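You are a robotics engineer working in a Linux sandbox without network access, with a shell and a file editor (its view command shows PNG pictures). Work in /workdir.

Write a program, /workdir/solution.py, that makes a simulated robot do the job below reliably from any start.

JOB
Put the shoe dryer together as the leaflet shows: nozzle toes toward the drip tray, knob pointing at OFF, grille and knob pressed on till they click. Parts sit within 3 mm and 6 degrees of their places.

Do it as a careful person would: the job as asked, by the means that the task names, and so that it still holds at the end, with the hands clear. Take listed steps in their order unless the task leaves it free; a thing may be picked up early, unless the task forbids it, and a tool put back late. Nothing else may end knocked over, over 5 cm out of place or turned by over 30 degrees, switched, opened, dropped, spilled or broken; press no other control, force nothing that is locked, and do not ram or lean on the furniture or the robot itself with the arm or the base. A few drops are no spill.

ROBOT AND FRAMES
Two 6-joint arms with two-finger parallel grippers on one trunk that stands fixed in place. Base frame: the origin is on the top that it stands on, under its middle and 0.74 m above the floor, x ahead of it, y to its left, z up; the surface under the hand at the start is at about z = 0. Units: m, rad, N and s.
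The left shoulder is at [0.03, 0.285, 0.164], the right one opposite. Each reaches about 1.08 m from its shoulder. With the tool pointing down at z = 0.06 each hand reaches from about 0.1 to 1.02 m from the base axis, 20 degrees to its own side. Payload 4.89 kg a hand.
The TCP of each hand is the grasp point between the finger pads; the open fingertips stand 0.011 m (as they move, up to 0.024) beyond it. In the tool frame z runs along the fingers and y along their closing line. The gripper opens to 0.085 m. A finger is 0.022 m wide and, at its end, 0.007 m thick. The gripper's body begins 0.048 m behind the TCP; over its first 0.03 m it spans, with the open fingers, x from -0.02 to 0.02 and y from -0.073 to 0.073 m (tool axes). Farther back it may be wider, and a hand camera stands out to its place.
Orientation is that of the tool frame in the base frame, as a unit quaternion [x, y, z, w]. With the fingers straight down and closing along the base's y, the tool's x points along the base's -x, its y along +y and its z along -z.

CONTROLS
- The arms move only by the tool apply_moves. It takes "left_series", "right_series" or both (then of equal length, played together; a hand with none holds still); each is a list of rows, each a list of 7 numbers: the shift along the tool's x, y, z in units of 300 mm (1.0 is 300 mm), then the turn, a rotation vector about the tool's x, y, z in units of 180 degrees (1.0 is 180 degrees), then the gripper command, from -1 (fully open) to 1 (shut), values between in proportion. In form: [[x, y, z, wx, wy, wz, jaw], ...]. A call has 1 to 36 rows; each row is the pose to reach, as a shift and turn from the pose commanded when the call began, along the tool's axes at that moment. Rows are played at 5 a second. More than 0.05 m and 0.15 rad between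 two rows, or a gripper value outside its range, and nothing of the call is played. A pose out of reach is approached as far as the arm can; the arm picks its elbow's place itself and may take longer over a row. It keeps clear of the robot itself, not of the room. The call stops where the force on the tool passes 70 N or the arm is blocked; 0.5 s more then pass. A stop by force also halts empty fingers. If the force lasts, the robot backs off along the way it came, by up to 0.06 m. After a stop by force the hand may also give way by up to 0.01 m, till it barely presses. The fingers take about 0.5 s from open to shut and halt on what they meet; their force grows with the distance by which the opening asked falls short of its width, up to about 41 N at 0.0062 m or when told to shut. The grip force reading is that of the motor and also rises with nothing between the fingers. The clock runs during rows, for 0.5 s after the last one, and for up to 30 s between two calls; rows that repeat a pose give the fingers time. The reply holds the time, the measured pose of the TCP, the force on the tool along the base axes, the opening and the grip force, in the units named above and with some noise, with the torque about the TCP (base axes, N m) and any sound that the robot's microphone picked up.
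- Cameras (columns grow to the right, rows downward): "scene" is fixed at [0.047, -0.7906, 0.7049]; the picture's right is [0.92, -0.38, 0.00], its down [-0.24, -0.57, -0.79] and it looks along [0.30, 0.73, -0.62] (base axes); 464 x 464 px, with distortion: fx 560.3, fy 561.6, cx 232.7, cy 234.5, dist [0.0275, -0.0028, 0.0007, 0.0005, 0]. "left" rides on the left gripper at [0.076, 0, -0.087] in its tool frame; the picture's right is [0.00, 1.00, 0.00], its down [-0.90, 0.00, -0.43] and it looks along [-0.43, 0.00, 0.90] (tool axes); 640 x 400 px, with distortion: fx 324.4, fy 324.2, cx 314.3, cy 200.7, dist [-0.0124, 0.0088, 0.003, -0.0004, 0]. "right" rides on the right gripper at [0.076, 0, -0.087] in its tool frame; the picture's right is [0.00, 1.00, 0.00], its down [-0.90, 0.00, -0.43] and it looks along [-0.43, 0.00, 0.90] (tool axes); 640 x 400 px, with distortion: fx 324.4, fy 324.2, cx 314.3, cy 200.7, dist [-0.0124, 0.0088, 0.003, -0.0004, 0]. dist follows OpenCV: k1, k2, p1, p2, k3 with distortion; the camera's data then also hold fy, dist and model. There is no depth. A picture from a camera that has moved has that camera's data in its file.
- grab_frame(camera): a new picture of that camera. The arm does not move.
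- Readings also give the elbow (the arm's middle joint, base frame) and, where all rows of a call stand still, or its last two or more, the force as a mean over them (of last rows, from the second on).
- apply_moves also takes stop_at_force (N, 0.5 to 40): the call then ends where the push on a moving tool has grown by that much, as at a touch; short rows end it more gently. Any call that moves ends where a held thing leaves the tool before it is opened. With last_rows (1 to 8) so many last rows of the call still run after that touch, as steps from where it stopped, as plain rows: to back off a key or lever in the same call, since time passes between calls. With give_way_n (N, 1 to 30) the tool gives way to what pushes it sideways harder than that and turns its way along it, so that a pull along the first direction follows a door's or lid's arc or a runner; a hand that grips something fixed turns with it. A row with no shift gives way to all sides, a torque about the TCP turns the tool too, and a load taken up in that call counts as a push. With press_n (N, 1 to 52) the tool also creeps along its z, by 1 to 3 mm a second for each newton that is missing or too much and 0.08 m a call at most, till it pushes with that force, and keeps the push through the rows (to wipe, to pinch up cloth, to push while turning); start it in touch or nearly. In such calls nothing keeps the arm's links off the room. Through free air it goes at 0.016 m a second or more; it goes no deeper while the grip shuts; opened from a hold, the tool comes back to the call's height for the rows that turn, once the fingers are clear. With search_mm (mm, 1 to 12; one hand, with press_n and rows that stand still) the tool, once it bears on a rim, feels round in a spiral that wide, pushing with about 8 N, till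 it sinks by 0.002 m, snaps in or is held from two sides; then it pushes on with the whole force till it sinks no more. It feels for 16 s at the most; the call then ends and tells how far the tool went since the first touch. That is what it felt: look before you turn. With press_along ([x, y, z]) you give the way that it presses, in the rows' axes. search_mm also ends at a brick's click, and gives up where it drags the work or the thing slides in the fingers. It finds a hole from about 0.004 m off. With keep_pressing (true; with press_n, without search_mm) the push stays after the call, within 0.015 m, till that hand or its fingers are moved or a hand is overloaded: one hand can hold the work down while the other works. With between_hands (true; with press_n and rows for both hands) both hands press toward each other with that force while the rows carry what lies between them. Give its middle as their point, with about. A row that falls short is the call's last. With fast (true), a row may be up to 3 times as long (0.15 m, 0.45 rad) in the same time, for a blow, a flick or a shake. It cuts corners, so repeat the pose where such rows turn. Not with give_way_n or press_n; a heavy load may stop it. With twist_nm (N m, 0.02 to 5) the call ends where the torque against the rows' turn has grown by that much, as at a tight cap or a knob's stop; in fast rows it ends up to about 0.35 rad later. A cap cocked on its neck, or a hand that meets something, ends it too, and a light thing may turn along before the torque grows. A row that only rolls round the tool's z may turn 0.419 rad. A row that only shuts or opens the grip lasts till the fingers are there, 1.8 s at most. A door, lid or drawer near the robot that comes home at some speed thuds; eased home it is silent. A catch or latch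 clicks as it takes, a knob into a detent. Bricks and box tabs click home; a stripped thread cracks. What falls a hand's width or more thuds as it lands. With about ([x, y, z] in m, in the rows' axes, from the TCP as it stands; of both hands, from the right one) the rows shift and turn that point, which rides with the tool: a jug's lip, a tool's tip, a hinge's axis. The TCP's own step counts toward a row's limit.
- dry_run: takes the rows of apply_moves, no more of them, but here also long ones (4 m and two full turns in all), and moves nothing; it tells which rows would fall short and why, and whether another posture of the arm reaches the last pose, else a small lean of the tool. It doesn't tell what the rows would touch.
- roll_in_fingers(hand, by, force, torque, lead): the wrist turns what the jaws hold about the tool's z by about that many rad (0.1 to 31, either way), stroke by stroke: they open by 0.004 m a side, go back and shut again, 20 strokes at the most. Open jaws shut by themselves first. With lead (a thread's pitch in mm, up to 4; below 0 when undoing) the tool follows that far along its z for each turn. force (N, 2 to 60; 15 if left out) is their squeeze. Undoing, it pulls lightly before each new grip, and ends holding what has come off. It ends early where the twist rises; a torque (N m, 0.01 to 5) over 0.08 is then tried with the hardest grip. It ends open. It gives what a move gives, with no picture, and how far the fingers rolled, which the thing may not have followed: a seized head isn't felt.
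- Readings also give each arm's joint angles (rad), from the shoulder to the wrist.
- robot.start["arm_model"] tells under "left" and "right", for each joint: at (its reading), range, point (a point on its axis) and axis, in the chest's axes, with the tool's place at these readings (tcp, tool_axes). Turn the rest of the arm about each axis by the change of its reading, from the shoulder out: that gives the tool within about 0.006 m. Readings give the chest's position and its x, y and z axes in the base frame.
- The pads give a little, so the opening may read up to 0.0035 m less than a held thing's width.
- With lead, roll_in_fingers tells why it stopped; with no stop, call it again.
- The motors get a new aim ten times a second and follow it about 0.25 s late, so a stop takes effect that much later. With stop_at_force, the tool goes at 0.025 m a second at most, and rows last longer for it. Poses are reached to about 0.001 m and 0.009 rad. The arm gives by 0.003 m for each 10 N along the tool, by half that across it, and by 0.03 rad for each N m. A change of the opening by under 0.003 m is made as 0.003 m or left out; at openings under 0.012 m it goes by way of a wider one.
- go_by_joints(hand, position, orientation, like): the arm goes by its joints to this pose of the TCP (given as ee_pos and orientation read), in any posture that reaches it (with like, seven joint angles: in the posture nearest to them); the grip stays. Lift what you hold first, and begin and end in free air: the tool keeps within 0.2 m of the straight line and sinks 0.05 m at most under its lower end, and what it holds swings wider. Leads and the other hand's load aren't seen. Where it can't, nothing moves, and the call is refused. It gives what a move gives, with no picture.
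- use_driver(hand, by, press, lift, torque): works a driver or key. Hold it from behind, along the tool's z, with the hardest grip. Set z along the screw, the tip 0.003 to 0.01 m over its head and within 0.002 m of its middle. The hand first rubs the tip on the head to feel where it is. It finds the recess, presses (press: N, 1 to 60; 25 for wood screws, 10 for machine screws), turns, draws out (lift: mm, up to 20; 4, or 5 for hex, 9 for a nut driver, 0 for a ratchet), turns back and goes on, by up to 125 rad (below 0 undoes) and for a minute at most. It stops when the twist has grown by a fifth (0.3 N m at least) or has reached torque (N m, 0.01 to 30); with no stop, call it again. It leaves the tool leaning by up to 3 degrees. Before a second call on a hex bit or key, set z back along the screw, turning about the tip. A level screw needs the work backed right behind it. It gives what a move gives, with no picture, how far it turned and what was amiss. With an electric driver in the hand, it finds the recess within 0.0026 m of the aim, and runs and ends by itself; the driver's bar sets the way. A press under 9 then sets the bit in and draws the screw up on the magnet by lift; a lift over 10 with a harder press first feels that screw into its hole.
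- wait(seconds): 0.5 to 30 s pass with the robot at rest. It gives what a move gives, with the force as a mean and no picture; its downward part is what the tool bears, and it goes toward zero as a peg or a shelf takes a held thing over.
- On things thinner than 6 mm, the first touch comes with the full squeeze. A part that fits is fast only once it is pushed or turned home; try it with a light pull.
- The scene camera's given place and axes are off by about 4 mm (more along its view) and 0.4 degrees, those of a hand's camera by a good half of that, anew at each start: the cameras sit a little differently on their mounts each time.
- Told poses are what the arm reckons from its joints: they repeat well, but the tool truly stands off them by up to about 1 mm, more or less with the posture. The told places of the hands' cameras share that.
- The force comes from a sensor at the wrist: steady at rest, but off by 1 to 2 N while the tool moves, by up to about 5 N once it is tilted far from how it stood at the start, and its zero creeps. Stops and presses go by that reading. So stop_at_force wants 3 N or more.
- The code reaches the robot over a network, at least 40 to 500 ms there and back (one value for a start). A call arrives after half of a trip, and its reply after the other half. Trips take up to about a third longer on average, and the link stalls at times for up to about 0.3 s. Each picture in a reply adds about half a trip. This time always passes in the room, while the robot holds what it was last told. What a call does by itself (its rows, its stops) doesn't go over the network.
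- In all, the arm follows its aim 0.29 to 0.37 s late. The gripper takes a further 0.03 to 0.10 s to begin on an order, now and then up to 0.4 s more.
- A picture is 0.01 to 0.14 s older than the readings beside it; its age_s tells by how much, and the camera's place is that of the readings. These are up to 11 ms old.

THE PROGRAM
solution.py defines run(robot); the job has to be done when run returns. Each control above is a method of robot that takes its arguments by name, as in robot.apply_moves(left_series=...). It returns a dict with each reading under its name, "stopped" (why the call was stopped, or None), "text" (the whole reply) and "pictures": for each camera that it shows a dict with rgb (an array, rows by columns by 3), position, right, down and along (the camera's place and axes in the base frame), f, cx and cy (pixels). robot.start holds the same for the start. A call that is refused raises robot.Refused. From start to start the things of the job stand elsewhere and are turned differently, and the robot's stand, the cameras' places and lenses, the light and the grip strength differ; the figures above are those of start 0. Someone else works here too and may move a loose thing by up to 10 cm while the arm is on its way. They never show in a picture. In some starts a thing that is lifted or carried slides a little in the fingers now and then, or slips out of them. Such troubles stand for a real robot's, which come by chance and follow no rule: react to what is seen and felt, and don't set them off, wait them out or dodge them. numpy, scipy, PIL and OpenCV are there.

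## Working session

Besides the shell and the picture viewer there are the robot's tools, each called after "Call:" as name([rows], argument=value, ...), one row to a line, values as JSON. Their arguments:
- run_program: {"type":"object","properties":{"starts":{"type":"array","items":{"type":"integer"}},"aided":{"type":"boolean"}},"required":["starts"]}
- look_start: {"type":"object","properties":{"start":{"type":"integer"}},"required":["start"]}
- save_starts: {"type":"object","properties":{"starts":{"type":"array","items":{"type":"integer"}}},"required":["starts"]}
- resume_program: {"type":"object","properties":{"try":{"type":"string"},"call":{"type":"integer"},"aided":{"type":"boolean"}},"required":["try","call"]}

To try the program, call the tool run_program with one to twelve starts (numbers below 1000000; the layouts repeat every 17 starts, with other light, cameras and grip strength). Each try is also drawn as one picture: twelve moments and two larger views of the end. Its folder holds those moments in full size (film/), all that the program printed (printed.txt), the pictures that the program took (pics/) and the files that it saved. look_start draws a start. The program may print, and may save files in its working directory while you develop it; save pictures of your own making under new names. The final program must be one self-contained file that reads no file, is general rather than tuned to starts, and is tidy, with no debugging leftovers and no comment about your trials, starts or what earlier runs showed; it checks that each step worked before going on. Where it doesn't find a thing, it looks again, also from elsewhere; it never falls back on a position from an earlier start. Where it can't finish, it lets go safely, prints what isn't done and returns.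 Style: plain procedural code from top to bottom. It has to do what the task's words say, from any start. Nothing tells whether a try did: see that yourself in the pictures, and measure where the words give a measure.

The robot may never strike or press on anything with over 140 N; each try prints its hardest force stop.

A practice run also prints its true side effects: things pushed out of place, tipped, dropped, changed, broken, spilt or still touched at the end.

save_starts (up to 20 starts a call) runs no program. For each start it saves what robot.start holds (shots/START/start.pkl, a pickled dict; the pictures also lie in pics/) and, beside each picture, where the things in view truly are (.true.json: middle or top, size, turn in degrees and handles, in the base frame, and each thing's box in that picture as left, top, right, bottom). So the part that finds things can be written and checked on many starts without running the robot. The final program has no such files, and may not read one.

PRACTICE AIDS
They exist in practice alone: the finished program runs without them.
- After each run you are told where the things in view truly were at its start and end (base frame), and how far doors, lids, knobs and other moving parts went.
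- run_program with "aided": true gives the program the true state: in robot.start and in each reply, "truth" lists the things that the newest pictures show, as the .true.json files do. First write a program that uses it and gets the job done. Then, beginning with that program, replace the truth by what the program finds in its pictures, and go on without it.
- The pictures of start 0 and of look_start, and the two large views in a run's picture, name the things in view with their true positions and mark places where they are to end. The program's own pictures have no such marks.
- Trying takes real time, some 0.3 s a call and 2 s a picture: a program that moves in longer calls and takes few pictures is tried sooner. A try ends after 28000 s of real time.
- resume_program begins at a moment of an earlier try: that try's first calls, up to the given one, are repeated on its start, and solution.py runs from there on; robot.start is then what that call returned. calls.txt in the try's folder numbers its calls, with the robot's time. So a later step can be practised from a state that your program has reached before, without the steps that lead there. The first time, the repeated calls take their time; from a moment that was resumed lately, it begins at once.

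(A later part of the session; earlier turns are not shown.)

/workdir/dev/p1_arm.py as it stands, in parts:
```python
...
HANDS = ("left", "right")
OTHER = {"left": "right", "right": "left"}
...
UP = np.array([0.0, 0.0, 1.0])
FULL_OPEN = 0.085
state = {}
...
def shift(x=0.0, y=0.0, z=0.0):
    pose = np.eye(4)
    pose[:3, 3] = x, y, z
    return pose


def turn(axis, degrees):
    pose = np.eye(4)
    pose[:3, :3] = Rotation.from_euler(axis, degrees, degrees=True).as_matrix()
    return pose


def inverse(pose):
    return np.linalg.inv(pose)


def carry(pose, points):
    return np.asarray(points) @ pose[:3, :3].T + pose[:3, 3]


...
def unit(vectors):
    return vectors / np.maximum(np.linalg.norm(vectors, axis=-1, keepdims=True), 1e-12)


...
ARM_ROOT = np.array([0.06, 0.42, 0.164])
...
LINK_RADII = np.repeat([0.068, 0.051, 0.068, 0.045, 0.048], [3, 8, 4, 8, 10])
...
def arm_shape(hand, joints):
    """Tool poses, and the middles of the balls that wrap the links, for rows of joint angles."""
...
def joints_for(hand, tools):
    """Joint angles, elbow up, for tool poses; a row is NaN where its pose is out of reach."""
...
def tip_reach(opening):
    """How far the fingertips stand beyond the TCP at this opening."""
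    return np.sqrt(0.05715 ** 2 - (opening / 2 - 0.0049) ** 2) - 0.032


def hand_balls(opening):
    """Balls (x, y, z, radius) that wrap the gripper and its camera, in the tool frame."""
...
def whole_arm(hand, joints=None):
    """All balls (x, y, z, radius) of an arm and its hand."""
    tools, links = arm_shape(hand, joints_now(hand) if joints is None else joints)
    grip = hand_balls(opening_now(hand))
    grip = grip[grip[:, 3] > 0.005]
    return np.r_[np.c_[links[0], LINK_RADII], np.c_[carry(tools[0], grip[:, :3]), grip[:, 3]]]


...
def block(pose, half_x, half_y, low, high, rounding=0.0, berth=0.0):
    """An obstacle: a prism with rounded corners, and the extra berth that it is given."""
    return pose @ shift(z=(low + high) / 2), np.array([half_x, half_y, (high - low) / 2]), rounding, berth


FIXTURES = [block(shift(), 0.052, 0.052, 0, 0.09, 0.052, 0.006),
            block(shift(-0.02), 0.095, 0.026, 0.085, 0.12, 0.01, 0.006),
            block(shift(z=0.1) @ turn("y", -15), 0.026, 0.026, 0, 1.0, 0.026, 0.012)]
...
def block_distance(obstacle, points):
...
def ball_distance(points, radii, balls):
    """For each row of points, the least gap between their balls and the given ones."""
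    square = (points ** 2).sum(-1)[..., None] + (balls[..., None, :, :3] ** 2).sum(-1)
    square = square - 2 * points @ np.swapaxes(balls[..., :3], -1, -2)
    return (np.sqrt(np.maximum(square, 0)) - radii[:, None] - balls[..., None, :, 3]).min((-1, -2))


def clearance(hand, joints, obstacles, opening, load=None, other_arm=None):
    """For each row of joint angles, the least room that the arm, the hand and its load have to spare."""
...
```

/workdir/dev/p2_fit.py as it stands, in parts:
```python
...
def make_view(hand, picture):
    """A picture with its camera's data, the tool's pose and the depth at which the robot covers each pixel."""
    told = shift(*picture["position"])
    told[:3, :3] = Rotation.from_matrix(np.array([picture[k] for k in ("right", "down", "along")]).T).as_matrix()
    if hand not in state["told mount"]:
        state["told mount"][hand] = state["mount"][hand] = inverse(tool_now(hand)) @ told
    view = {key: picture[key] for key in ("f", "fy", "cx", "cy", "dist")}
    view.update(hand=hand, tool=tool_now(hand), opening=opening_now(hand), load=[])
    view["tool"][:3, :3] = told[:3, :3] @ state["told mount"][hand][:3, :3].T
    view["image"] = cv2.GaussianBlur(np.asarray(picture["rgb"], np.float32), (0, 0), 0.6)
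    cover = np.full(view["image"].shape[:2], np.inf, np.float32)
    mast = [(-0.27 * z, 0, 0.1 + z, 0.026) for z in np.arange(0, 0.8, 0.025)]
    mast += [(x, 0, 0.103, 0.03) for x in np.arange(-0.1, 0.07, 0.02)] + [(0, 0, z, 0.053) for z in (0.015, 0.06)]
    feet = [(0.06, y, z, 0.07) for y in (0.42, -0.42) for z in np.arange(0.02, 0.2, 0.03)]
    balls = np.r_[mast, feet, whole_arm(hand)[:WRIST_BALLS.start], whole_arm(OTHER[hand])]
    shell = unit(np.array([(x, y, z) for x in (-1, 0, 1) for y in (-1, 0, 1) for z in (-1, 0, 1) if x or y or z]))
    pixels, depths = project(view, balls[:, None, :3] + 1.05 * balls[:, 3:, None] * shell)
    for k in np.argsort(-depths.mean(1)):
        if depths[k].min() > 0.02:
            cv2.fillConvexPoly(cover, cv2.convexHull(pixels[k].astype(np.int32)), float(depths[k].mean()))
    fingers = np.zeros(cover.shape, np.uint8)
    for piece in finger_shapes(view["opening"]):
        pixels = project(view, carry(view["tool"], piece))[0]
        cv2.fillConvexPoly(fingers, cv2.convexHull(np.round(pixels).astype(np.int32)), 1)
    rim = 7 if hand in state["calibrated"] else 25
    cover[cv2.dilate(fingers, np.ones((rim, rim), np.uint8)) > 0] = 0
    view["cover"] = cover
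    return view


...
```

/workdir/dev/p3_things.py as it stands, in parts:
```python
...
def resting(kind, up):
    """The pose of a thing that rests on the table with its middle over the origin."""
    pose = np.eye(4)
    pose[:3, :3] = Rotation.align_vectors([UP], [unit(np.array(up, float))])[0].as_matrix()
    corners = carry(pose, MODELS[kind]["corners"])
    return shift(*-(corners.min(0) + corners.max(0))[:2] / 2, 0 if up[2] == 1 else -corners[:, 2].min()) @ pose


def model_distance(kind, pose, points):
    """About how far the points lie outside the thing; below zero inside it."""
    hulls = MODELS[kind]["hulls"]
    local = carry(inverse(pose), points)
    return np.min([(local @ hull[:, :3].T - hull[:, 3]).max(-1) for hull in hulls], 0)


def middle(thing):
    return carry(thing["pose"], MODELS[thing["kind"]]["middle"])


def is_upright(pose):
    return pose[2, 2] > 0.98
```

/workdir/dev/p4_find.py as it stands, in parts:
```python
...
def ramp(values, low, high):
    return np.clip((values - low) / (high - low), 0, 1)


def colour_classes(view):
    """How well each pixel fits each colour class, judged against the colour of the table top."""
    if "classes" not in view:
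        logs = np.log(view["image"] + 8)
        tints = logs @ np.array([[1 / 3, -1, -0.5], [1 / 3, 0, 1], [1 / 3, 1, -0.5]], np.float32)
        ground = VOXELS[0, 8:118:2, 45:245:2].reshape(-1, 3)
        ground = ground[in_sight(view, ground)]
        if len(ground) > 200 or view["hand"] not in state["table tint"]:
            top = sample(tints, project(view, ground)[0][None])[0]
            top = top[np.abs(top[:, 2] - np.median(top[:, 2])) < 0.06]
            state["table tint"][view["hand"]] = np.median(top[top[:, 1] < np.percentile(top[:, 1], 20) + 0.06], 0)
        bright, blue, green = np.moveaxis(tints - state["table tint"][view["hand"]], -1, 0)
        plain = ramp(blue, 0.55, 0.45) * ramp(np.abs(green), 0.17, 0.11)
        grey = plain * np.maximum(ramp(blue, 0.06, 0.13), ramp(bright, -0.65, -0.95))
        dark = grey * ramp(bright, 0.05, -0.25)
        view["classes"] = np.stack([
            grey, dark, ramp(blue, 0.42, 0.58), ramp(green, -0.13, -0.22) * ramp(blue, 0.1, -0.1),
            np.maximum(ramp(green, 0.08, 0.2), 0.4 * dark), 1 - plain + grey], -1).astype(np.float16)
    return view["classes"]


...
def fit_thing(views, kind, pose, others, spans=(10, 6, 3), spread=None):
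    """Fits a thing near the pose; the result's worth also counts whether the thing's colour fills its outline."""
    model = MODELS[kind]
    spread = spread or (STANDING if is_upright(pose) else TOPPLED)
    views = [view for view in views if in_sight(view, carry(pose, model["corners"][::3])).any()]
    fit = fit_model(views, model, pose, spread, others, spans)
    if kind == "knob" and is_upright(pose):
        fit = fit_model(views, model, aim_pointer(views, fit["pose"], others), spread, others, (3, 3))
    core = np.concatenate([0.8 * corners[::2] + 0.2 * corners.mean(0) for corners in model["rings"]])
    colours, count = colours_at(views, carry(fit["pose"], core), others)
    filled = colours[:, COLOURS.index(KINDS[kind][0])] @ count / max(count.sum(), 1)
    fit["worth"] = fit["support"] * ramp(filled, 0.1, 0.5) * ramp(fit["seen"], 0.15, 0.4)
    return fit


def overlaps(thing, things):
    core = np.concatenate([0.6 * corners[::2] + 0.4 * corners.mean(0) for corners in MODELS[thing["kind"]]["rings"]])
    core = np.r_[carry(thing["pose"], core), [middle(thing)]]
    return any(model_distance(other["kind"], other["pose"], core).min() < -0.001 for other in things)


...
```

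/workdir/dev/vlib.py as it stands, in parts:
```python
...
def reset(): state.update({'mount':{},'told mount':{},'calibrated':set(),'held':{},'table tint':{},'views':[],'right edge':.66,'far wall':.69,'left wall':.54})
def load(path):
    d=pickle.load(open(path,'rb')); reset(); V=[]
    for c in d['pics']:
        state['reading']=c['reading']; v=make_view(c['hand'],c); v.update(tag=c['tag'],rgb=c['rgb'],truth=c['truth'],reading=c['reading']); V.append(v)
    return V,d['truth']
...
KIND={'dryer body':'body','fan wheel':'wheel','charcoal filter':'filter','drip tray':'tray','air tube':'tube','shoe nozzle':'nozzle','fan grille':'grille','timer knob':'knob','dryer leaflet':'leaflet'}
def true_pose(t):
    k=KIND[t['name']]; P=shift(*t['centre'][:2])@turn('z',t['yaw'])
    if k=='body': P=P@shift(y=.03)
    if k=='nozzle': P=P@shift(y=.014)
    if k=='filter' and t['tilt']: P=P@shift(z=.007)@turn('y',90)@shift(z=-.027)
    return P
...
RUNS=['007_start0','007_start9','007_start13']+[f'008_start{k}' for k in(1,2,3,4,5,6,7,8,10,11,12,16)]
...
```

View /workdir/pics/a.png

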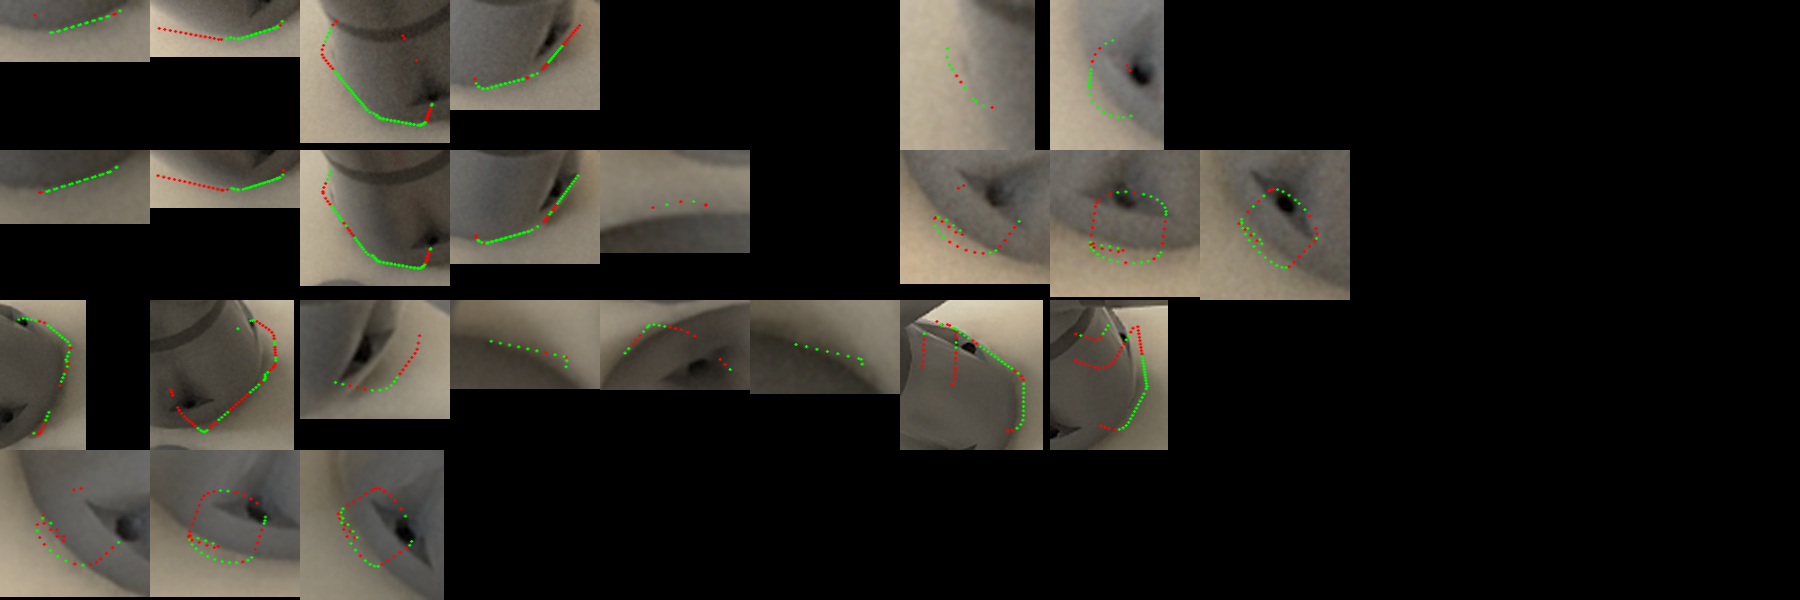

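```bash
cd /workdir; python3 - <<'E'
s=open('dev/p2_fit.py').read()
s=s.replace("float(depths[k].mean()))","float(depths[k].min()))")
s=s.replace("feet = [(0.06, y, z, 0.07) for y in (0.42, -0.42) for z in np.arange(0.02, 0.2, 0.03)]","feet = [(0.06, y, z, 0.066 if z else 0.076) for y in (0.42, -0.42) for z in np.arange(7) * 0.03]")
open('dev/p2_fit.py','w').write(s)
s=open('dev/p4_find.py').read()
s=s.replace("0.4 * dark)","0.15 * dark)").replace('ramp(filled, 0.1, 0.5) * ramp(fit["seen"], 0.15, 0.4)','ramp(filled, 0.08, 0.25) * ramp(fit["seen"], 0.15, 0.55)')
s=s.replace('''    return any(model_distance(other["kind"], other["pose"], core).min() < -0.001 for other in things)''','''    return (any(model_distance(other["kind"], other["pose"], core).min() < -0.001 for other in things)
            or any(block_distance(fixture, core).min() < -0.008 for fixture in FIXTURES))''')
open('dev/p4_find.py','w').write(s)
E
cat > dev/p5_plan.py <<'E'

# ---------------------------------------------------------------- planning grips

# Rounded prisms (x, y, half x, half y, low, high, rounding) that wrap each kind of thing.
BULK = {
    "body": [(0, 0, 0.16, 0.06, 0, 0.06, 0.012), (0, -0.086, 0.148, 0.034, 0, 0.025, 0),
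             (0.12, 0, 0.015, 0.023, 0, 0.08, 0.006), (-0.12, 0, 0.015, 0.023, 0, 0.08, 0.006)],
    "leaflet": [(0, 0, 0.21, 0.097, 0, 0.012, 0), (0, 0.047, 0.21, 0.05, 0, 0.16, 0)],
    "filter": [(0, 0, 0.007, 0.035, 0, 0.054, 0)],
    "wheel": [(0, 0, 0.032, 0.032, 0, 0.014, 0.032), (0, 0, 0.008, 0.008, 0.01, 0.027, 0.008)],
    "knob": [(0, 0, 0.016, 0.016, 0, 0.021, 0.016)],
    "grille": [(0, 0, 0.041, 0.041, 0, 0.01, 0.041), (0, 0, 0.009, 0.009, 0.006, 0.024, 0.009)],
    "tray": [(0, 0, 0.13, 0.0225, 0, 0.022, 0.003)],
    "tube": [(0, 0, 0.018, 0.026, 0, 0.095, 0.009)],
    "nozzle": [(0, -0.001, 0.02, 0.027, 0, 0.07, 0.009), (0, -0.024, 0.021, 0.03, 0.058, 0.099, 0.009)],
}
ACROSS, ALONG, ENDS = [(1, 0, 0), (-1, 0, 0)], [(0, 1, 0), (0, -1, 0)], [(0, 0, 1), (0, 0, -1)]
AROUND = [(np.cos(angle), np.sin(angle), 0) for angle in np.radians(np.arange(0, 360, 15))]

# Where the fingers can take a part: the point, the closing lines, the width there, how far the fingertips
# go past the point, how low they may go while the part stands, and how well the grip serves to fit the part.
PINCHES = {
    "filter": [((0, 0, 0.048), ACROSS, 0.014, 0.007, 0, 1), ((0, 0, 0.036), ACROSS, 0.014, 0.006, 0, 0),
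               ((0, 0, 0.034), ALONG, 0.0695, 0.005, 0, 0), ((0, 0, 0.027), ENDS, 0.0535, 0.005, 0, 0)],
    "wheel": [((0, 0, 0.022), AROUND, 0.016, 0.006, 0.015, 1)],
    "knob": [((0, 0, 0.011), AROUND, 0.031, 0.007, 0, 1)],
    "grille": [((0, 0, 0.019), AROUND, 0.018, 0.005, 0.012, 1)],
    "tray": [((x, y, 0.018), [(0, np.sign(x) or way, 0)], 0.003, 0.0055, 0.005, float(x != 0))
             for x, way in ((0.055, 0), (-0.055, 0), (0, 1), (0, -1)) for y in (0.0215, -0.0215)]
    + [((x, 0, 0.012), ALONG, 0.045, 0.006, 0, 0) for x in (0.05, 0, -0.05)],
    "tube": [((0, 0, 0.062), ACROSS, 0.036, 0.012, 0, 1), ((0, 0, 0.062), ALONG, 0.052, 0.012, 0, 0.5),
             ((0, 0, 0.045), ACROSS, 0.036, 0.008, 0, 0), ((0, 0, 0.045), ALONG, 0.052, 0.008, 0, 0)],
    "nozzle": [((0, -0.011, 0.064), ACROSS, 0.041, 0.015, 0, 1), ((0, 0, 0.02), ALONG, 0.052, 0.005, 0, 0)],
}
RISE = 0.12
COLUMN = np.array([0, 0.012, 0.03, 0.055, 0.085, RISE])
CLUTTER = block(shift(), 1.0, 1.0, -0.1, 0.098)
HOME = {hand: np.array([-0.2 if hand == "right" else 0.0, -0.12, 1.62, 1.94, np.pi / 2, 0.0]) for hand in HANDS}
PARKS = np.array([(pan, lift, elbow, lift + elbow + 0.8, np.pi / 2, 0) for pan in (-0.7, 0, 0.3, 0.65, 1.0)
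                  for lift, elbow in ((-0.05, 1.2), (-0.4, 1.3), (0.3, 0.7))])


def blocks_of(thing, berth=0.002):
    blocks = [block(thing["pose"] @ shift(x, y), *size, berth) for x, y, *size in BULK[thing["kind"]]]
    if thing["kind"] == "leaflet":
        blocks.append(block(thing["pose"] @ LEAFLET_FACE, 0.21, 0.15, -0.008, 0, 0, berth + 0.003))
    return blocks


def things_but(*left_out):
    """The things that stand about, without the given ones and those in a hand."""
    return [thing for thing in state["things"] if not any(thing is one for one in (*left_out, *state["held"].values()))]


def obstacles(*left_out):
    return [piece for thing in things_but(*left_out) for piece in blocks_of(thing)] + state["unknown"]


def part_balls(kind, pose):
    """Balls (x, y, z, radius) that fill a part at this pose."""
    balls = []
    for x, y, half_x, half_y, low, high, rounding in BULK[kind]:
        half = np.array([half_x, half_y, (high - low) / 2])
        radius = max(half.min(), 0.008)
        rows = [np.linspace(-1, 1, int(np.ceil(size / radius * 0.9))) * (size - radius) if size > radius * 1.12 else [0] for size in half]
        points = np.stack(np.meshgrid(*rows), -1).reshape(-1, 3) + [x, y, (low + high) / 2]
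        points = points[block_distance(block(shift(x, y), half_x, half_y, -1, 1, rounding), points) < -0.5 * radius]
        balls.append(np.c_[carry(pose, points), np.full(len(points), 1.15 * radius)])
    return np.concatenate(balls)


def load_balls(hand):
    part = state["held"].get(hand)
    return part_balls(part["kind"], part["in hand"]) if part else None


def grips_on(part, tilts):
    """The grips that the part offers as it lies, each with the tool's pose in the part's frame."""
    pose, grips = part["pose"], []
    for point, lines, width, depth, lowest, merit in PINCHES[part["kind"]]:
        site = carry(pose, point)
        floor = max(0.002, pose[2, 3] + lowest if is_upright(pose) else 0)
        for line in np.array(lines) @ pose[:3, :3].T:
            if abs(line[2]) > 0.25:
                continue
            frame = shift(*site)
            frame[:3, 2] = -pose[:3, 2] if is_upright(pose) else unit(line * line[2] - UP)
            frame[:3, :2] = np.c_[np.cross(line, frame[:3, 2]), line]
            for tilt in tilts:
                slant = np.radians(abs(tilt))
                reach = min(depth, (site[2] - floor - 0.011 * np.sin(slant)) / np.cos(slant))
                tool = frame @ turn("y", tilt) @ shift(z=reach - tip_reach(width))
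                palm = hand_balls(width)
                palm = palm[palm[:, 3] > 0.012]
                if reach > -0.005 and (model_distance(part["kind"], pose, carry(tool, palm[:, :3])) > palm[:, 3] - 0.002).all():
                    grips.append({"tool": inverse(pose) @ tool, "width": width, "tilt": tilt,
                                  "merit": merit * (tilt == 0 and is_upright(pose))})
    return grips


def column_joints(hand, tools, heights=COLUMN):
    """Joint angles for each tool pose at each of the heights above it."""
    lifted = np.array([shift(z=height) for height in heights]) @ np.reshape(tools, (-1, 1, 4, 4))
    return joints_for(hand, lifted).reshape(len(lifted), len(heights), 6)


def parks_for(hand):
    """The postures in which the arm can wait, with its balls in each."""
    parks = np.r_[HOME[hand][None], PARKS]
    parks = parks[clearance(hand, parks, obstacles() + [CLUTTER], FULL_OPEN) > 0.004]
    return [(joints, whole_arm(hand, joints)) for joints in parks]


def arm_gap(hand, joints, other_arm):
    """For each row of joint angles, the gap between this arm and the balls of the other."""
    tools, links = arm_shape(hand, joints)
    grip = hand_balls(FULL_OPEN)
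    grip = grip[grip[:, 3] > 0.009]
    points = np.concatenate([links, grip[:, :3] @ np.swapaxes(tools[:, :3, :3], 1, 2) + tools[:, None, :3, 3]], 1)
    return ball_distance(points, np.r_[LINK_RADII + 0.006, grip[:, 3] + 0.003], other_arm) - 0.012


def column_room(hand, tools, opening, blocks):
    """For each tool pose, the room that is left as the hand comes straight down to it, the other arm making way."""
    joints = column_joints(hand, tools)
    room = np.where(np.abs(np.diff(joints, axis=1)).max((1, 2)) < 0.5, 1.0, -1.0)
    for level in range(len(COLUMN)):
        good = room > 0
        room[good] = np.minimum(room[good], clearance(hand, joints[good, level], blocks, opening))
    good = np.flatnonzero(room > 0)
    gaps = np.full(len(good), -1.0)
    for _, balls in parks_for(OTHER[hand]) if len(good) else ():
        tight = np.flatnonzero(gaps < 0.02)
        if len(tight):
            rows = joints[good[tight]][:, [0, 3, -1]].reshape(-1, 6)
            gaps[tight] = np.maximum(gaps[tight], arm_gap(hand, rows, balls).reshape(-1, 3).min(1))
    room[good] = np.minimum(room[good], gaps - 0.004)
    return room


def picks(hand, part, grips, blocks):
    """Those of the grips with which this hand can take the part, each with its opening and its score."""
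    usable = []
    for width in {grip["width"] for grip in grips}:
        waiting = [grip for grip in grips if grip["width"] == width]
        for spare, cost in ((0.024, 0.0), (0.011, 0.006)):
            if waiting:
                opening = min(width + spare, FULL_OPEN)
                room = column_room(hand, [part["pose"] @ grip["tool"] for grip in waiting], opening, blocks)
                usable += [dict(grip, hand=hand, opening=opening, score=min(left, 0.012) - cost)
                           for grip, left in zip(waiting, room) if left > 0.001]
                waiting = [grip for grip, left in zip(waiting, room) if left <= 0.001]
    return usable


def turned_alike(kind, pose):
    """The poses in which a part sits as it does in the given one."""
    period = 360 if kind == "knob" else KINDS[kind][1] or 30
    return [pose @ turn("z", angle) for angle in range(0, 360, period)]


def awkwardness(hand, tools):
    """A small cost for far reaches, reaches across and a twisted wrist."""
    joints = joints_for(hand, tools)
    return 0.001 * (np.abs(joints[:, 5]) + np.abs(joints[:, 0]) + 2 * np.abs(joints[:, 2] - 1.9))


def plan_fitting(part, seat, ignored=()):
    """The best way to take the part from above and bring it to its seat with the same grip, or None."""
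    grips = [grip for grip in grips_on(part, [0]) if grip["merit"]]
    under = [state["body"]] + [thing for thing in state["things"] if thing.get("seat") is not None and thing["kind"] != "nozzle"
                               and np.linalg.norm(thing["pose"][:2, 3] - seat[:2, 3]) < 0.02]
    at_seat = np.linalg.norm(part["pose"][:2, 3] - seat[:2, 3]) < 0.006 and part["pose"][2, 3] > 0.008
    plans = []
    for hand in HANDS:
        usable = picks(hand, part, grips, obstacles(part, *ignored, *under * int(at_seat)))
        options = [dict(grip, goal=goal) for grip in usable for goal in turned_alike(part["kind"], seat)
                   if part["kind"] != "tray" or (inverse(seat) @ goal @ grip["tool"])[1, 3] < 0]
        for width in {option["width"] for option in options}:
            group = [option for option in options if option["width"] == width]
            ends = np.array([option["goal"] @ option["tool"] for option in group])
            _, first, same = np.unique(np.round(ends.reshape(-1, 16), 1) + 0, axis=0, return_index=True, return_inverse=True)
            room = column_room(hand, ends[first], width + 0.012, obstacles(part, *ignored, *under))[same.ravel()]
            costs = awkwardness(hand, ends) + awkwardness(hand, [part["pose"] @ option["tool"] for option in group])
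            plans += [dict(option, score=option["score"] + min(left, 0.015) + 0.012 * option["merit"] - cost)
                      for option, left, cost in zip(group, room, costs) if left > 0.001]
    return max(plans, key=lambda plan: plan["score"], default=None)


def free_spots(part):
    """Places on the table with room around them, the best first, each with its distance from the nearest thing."""
    grid = np.mgrid[0.12:state["far wall"] - 0.1:0.03, 0.08 - state["right edge"]:state["left wall"] - 0.1:0.03]
    spots = np.c_[grid.reshape(2, -1).T, np.zeros(grid[0].size)]
    room = np.min([block_distance(piece, spots + [0, 0, z]) for piece in FIXTURES + obstacles(part) for z in (0.005, 0.06)], 0)
    size = np.linalg.norm(MODELS[part["kind"]]["half"][:2])
    from_arms = np.linalg.norm(np.abs(spots[:, :2]) - ARM_ROOT[:2], axis=1)
    scores = np.minimum(room, size + 0.05) + 0.3 * np.minimum(from_arms, 0.32) - 0.06 * np.linalg.norm(spots - middle(part), axis=1)
    chosen = []
    for k in np.argsort(-scores):
        if room[k] > min(size, 0.04) + 0.008 and all(np.linalg.norm(spots[k] - spot) > 0.05 for spot in chosen):
            chosen.append(spots[k])
    return chosen[:14]


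def new_rests(part, grip, ups):
    """The rests, about the origin, into which the part can be turned with this grip."""
    rests = []
    for up in ups:
        for same in turned_alike(part["kind"], np.eye(4)) if abs(up[2]) < 1 else [np.eye(4)]:
            rest = resting(part["kind"], up) @ same
            tool = rest @ grip["tool"]
            if abs(tool[2, 1]) < 0.1 and tool[2, 2] < -0.5:
                rests.append(rest)
    return rests


def plan_move(part, ups, helps):
    """A way to set the part down on a free spot, in one of these rests, such that helps() accepts its new pose."""
    blocks = obstacles(part)
    grips = grips_on(part, (0, 15, -15, 30, -30, 45, -45, 55, -55))
    usable = [(grip, rest) for hand in HANDS for grip in picks(hand, part, grips, blocks) for rest in new_rests(part, grip, ups)]
    for grip, rest in usable:
        slants = [np.arccos(np.clip(-(pose @ grip["tool"])[2, 2], -1, 1)) for pose in (part["pose"], rest)]
        grip["rank"] = grip["score"] - 0.012 * max(slants) - 0.03 * np.linalg.norm(grip["tool"][:2, 3]) * (part["kind"] == "tray")
    usable.sort(key=lambda pair: -pair[0]["rank"])
    usable = [pair for hand in HANDS for pair in [pair for pair in usable if pair[0]["hand"] == hand][:5]]
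    balls = part_balls(part["kind"], np.eye(4))
    for spot in free_spots(part) if usable else ():
        plans = []
        for grip, rest in usable:
            goals = np.array([shift(*spot) @ turn("z", yaw) @ rest for yaw in range(0, 360, 30)])
            points = np.array([carry(goal, balls[:, :3]) for goal in goals])
            gaps = np.min([block_distance(piece, points) for piece in FIXTURES + blocks], 0)
            gaps = np.minimum(gaps, np.minimum(state["left wall"] - points[..., 1], state["right edge"] + points[..., 1]))
            gaps = (np.minimum(gaps, np.minimum(points[..., 0] + 0.04, state["far wall"] - points[..., 0])) - balls[:, 3]).min(1)
            goals, gaps = goals[gaps > 0.008], gaps[gaps > 0.008]
            if len(goals):
                room = column_room(grip["hand"], goals @ grip["tool"], min(grip["width"] + 0.016, FULL_OPEN), blocks)
                costs = awkwardness(grip["hand"], goals @ grip["tool"])
                plans += [dict(grip, goal=goal, score=grip["rank"] + min(left, 0.012) + 0.3 * min(gap, 0.03) - cost)
                          for goal, left, gap, cost in zip(goals, room, gaps, costs) if left > 0.001]
        for plan in sorted(plans, key=lambda plan: -plan["score"])[:9:3]:
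            if helps(plan["goal"]):
                return plan
    return None


def with_pose(part, pose, question):
    """The answer to the question, asked as if the part stood at this pose."""
    now, part["pose"] = part["pose"], pose
    try:
        return question()
    finally:
        part["pose"] = now


def plan_help(part, seat):
    """A part, and a move for it, after which the given part is easier to fit; or None."""
    ups = KINDS[part["kind"]][2]

    def stand_up():
        return plan_move(part, ups[:1], lambda pose: with_pose(part, pose, lambda: plan_fitting(part, seat)))

    plan = stand_up()
    if not plan and not is_upright(part["pose"]):
        plan = plan_move(part, ups[1:3], lambda pose: with_pose(part, pose, stand_up))
    if plan:
        return part, plan
    loose = [thing for thing in things_but(part) if thing["kind"] in PINCHES and thing.get("seat") is None]
    gaps = [min(block_distance(piece, middle(part)) for piece in blocks_of(thing)) for thing in loose]
    for k in np.argsort(gaps)[:3]:
        near = loose[k]
        plan = plan_move(near, KINDS[near["kind"]][2][:1], lambda pose: np.linalg.norm(pose[:2, 3] - middle(part)[:2]) > 0.17)
        if gaps[k] < 0.14 and plan:
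            return near, plan
    return None
E
cat > dev/t_plan2.py <<'E'
exec(open('/workdir/dev/vlib.py').read())
import json,os
SEATS=[('filter',(-.07,0,.022)),('wheel',(0,0,.022)),('knob',(.07,-.01,.06)),('grille',(0,0,.054)),('tray',(0,-.09,.014))]+[(k,(x,0,z)) for k,z in(('tube',.06),('tube',.135),('nozzle',.21)) for x in(.12,-.12)]
WALL={0:.538,9:.638,13:.638,1:.638,2:.538,3:.538,4:.538,5:.638,6:.538,7:.538,8:.588,10:.538,11:.538,12:.688,16:.638,14:.538,15:.588}
def layout(s):
    f=[r for r in RUNS if r.endswith(f'start{s}')]
    if f: T=pickle.load(open(f'/workdir/runs/{f[0]}/data.pkl','rb'))['truth']
    else:
        T=[]
        for p in glob.glob(f'/workdir/shots/{s}/pics/*.true.json'):
            j=json.load(open(p)); j=j if isinstance(j,list) else j['things']
            T+=[t for t in j if 'centre' in t and not any(t['name']==u['name'] and t['centre']==u['centre'] for u in T)]
    return [t for t in T if t['name'] in KIND]
if not os.path.exists('/workdir/dev/layouts.pkl'): pickle.dump({s:layout(s) for s in range(17)},open('/workdir/dev/layouts.pkl','wb'))
LAY=pickle.load(open('/workdir/dev/layouts.pkl','rb'))
def setup(s):
    reset(); state.update(reading=pickle.load(open(f'/workdir/shots/{s}/start.pkl','rb')),unknown=[]); state['left wall']=WALL[s]; state['right edge']=1.17-WALL[s]
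    state['things']=[{'kind':KIND[t['name']],'pose':true_pose(t)} for t in LAY[s]]; state['body']=[t for t in state['things'] if t['kind']=='body'][0]
if __name__=='__main__':
  for s in map(int,sys.argv[1:]):
    setup(s); out=[]; t0=time.time()
    for k,at in SEATS:
        seat=state['body']['pose']@shift(*at)
        for it in range(5):
            P=[p for p in state['things'] if p['kind']==k and p.get('seat') is None]
            plans=[(plan_fitting(p,seat),p) for p in P]; plans=[x for x in plans if x[0]]
            if plans:
                pl,p=max(plans,key=lambda x:x[0]['score']); p['pose']=pl['goal']; p['seat']=1; out.append(f"{k[:2]}:{pl['hand'][0]}{pl['score']*1000:.0f}"+('n' if pl['opening']-pl['width']<.012 else '')+('w' if pl['merit']<1 else '')); break
            t1=time.time(); h=next((h for h in(plan_help(p,seat) for p in P) if h),None)
            if not h: out.append(k+' STUCK' if P else k+' absent'); [p.update(seat=1,pose=seat) for p in P[:1]]; break
            out.append(f"[move {h[0]['kind']} {h[0]['pose'][:2,3].round(2)} {h[1]['hand'][0]} tilt{h[1]['tilt']} w{h[1]['width']} ->{h[1]['goal'][:2,3].round(2)} {time.time()-t1:.1f}s]"); h[0]['pose']=h[1]['goal']
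    print(s,' '.join(out),f'{time.time()-t0:.1f}s',flush=True)
E
export OMP_NUM_THREADS=1 OPENBLAS_NUM_THREADS=1; python3 dev/t_plan2.py 0;  (python3 dev/t_plan2.py 1 2 3 4 5 6 7 8 > /tmp/a.txt & python3 dev/t_plan2.py 9 10 11 12 13 14 15 16 > /tmp/b.txt; wait); cat /tmp/a.txt /tmp/b.txt
```

```text
0 fi:l35 wh:l36 kn:r34 gr:l35 tr:r32 tu:r35 tu:r35 tu:l34 [move tube [0.07 0.12] r tilt15 w0.036 ->[0.12 0.11] 0.3s] tu:r35 no:r36 no:r34 1.1s
1 fi:r34 wh:l36 kn:l27 gr:l36 tr:r32 tu:r36 tu:r35 tu:r35 tu:l35 no:r35 no:r33 1.1s
2 fi:l21n wh:r37 [move knob [ 0.21 -0.42] l tilt-15 w0.031 ->[ 0.45 -0.4 ] 0.3s] kn:r31 gr:l26 tr:r33 tu:l35 tu:l28w tu:r33 tu:r23 no:r34 no:r33 1.1s
3 fi:l35 [move wheel [ 0.08 -0.28] r tilt30 w0.016 ->[ 0.54 -0.37] 0.5s] wh:r37 [move knob [ 0.18 -0.37] r tilt30 w0.031 ->[ 0.36 -0.55] 0.3s] kn:r32 gr:l35 tr:r34 tu:r35 tu:l35 tu:r34 tu:l36 no:r36 no:r33 1.7s
4 [move filter [0.18 0.38] r tilt-15 w0.014 ->[0.54 0.32] 0.3s] fi:l36 wh:l37 kn:r31 gr:l27 tr:r34 tu:r36 tu:l36 tu:r35 tu:r32 no:r36 no:r34 1.4s
5 fi:l36 wh:r36 kn:r32 gr:l36 tr:r32 tu:r36 tu:l35 tu:l30w tu:l30w no:r36 no:r34 1.1s
6 fi:l35 [move wheel [ 0.04 -0.28] r tilt-30 w0.016 ->[ 0.45 -0.4 ] 0.5s] wh:r36 kn:r30 gr:l35 tr:r35 tu:r35 tu:l35 tu:r35 tu:r33 no:r34 no:l35 1.5s
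7 fi:l36 wh:l36 [move knob [ 0.24 -0.51] r tilt15 w0.031 ->[ 0.36 -0.55] 0.3s] kn:r31 [move grille [ 0.2  -0.41] r tilt30 w0.018 ->[ 0.45 -0.55] 0.3s] gr:r36 tr:r35 tu:r36 tu:l35 tu:r35 tu:r33 no:r36 no:r33 1.6s
8 fi:l35 wh:l36 kn:r34 gr:l35 tr:r33 tu:l35 tu:l35 tu:r35 tu:r34 no:l34 no:r36 1.0s
9 fi:r28 wh:r35 kn:l32 gr:l35 tr:r32 tu:l35 tu:l36 tu:l34 tu:l35 no:r34 no:r32 1.0s
10 fi:r35 wh:l36 kn:r33 gr:l35 tr:r34 tu:r36 tu:l36 tu:r34 tu:l27w no:r35 no:r32 0.9s
11 [move filter [0.06 0.26] r tilt-15 w0.014 ->[0.54 0.29] 0.2s] fi:l35 [move wheel [ 0.16 -0.51] r tilt30 w0.016 ->[ 0.36 -0.55] 0.2s] wh:r35 kn:l32 gr:l34 tr:r33 tu:r35 tu:r35 tu:r35 tu:r34 no:r34 no:r34 1.4s
12 [move filter [0.14 0.22] r tilt0 w0.0535 ->[ 0.39 -0.19] 1.0s] [move filter [ 0.39 -0.19] r tilt-30 w0.0695 ->[ 0.42 -0.19] 0.1s] fi:r35 wh:r31 kn:r33 gr:l35 tr:r32 tu:r36 tu:l35 tu:l34 tu:r32 no:r35 no:r32 2.1s
13 fi:l36 wh:l36 kn:l32 gr:r36 tr:r32 tu:l36 tu:l36 tu:r30w tu:l26 no:r35 no:r33 1.0s
14 fi:r35 wh:l36 [move knob [ 0.26 -0.46] r tilt15 w0.031 ->[ 0.39 -0.46] 0.3s] kn:r32 gr:l35 tr:r34 tu:l36 tu:l36 tu:r35 tu:r33 no:r34 no:r33 1.3s
15 fi:l35 wh:l36 kn:l29 gr:l35 tr:r32 tu:r36 tu:l35 tu:r36 tu:l35 no:r36 no:r34 1.2s
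16 fi:l35 wh:l36 kn:l33 gr:l37 tr:r30 tu:l35 tu:l35 tu:l33 [move tube [0.03 0.16] r tilt15 w0.036 ->[0.15 0.09] 0.3s] tu:l35 no:r35 no:r33 1.2s
```

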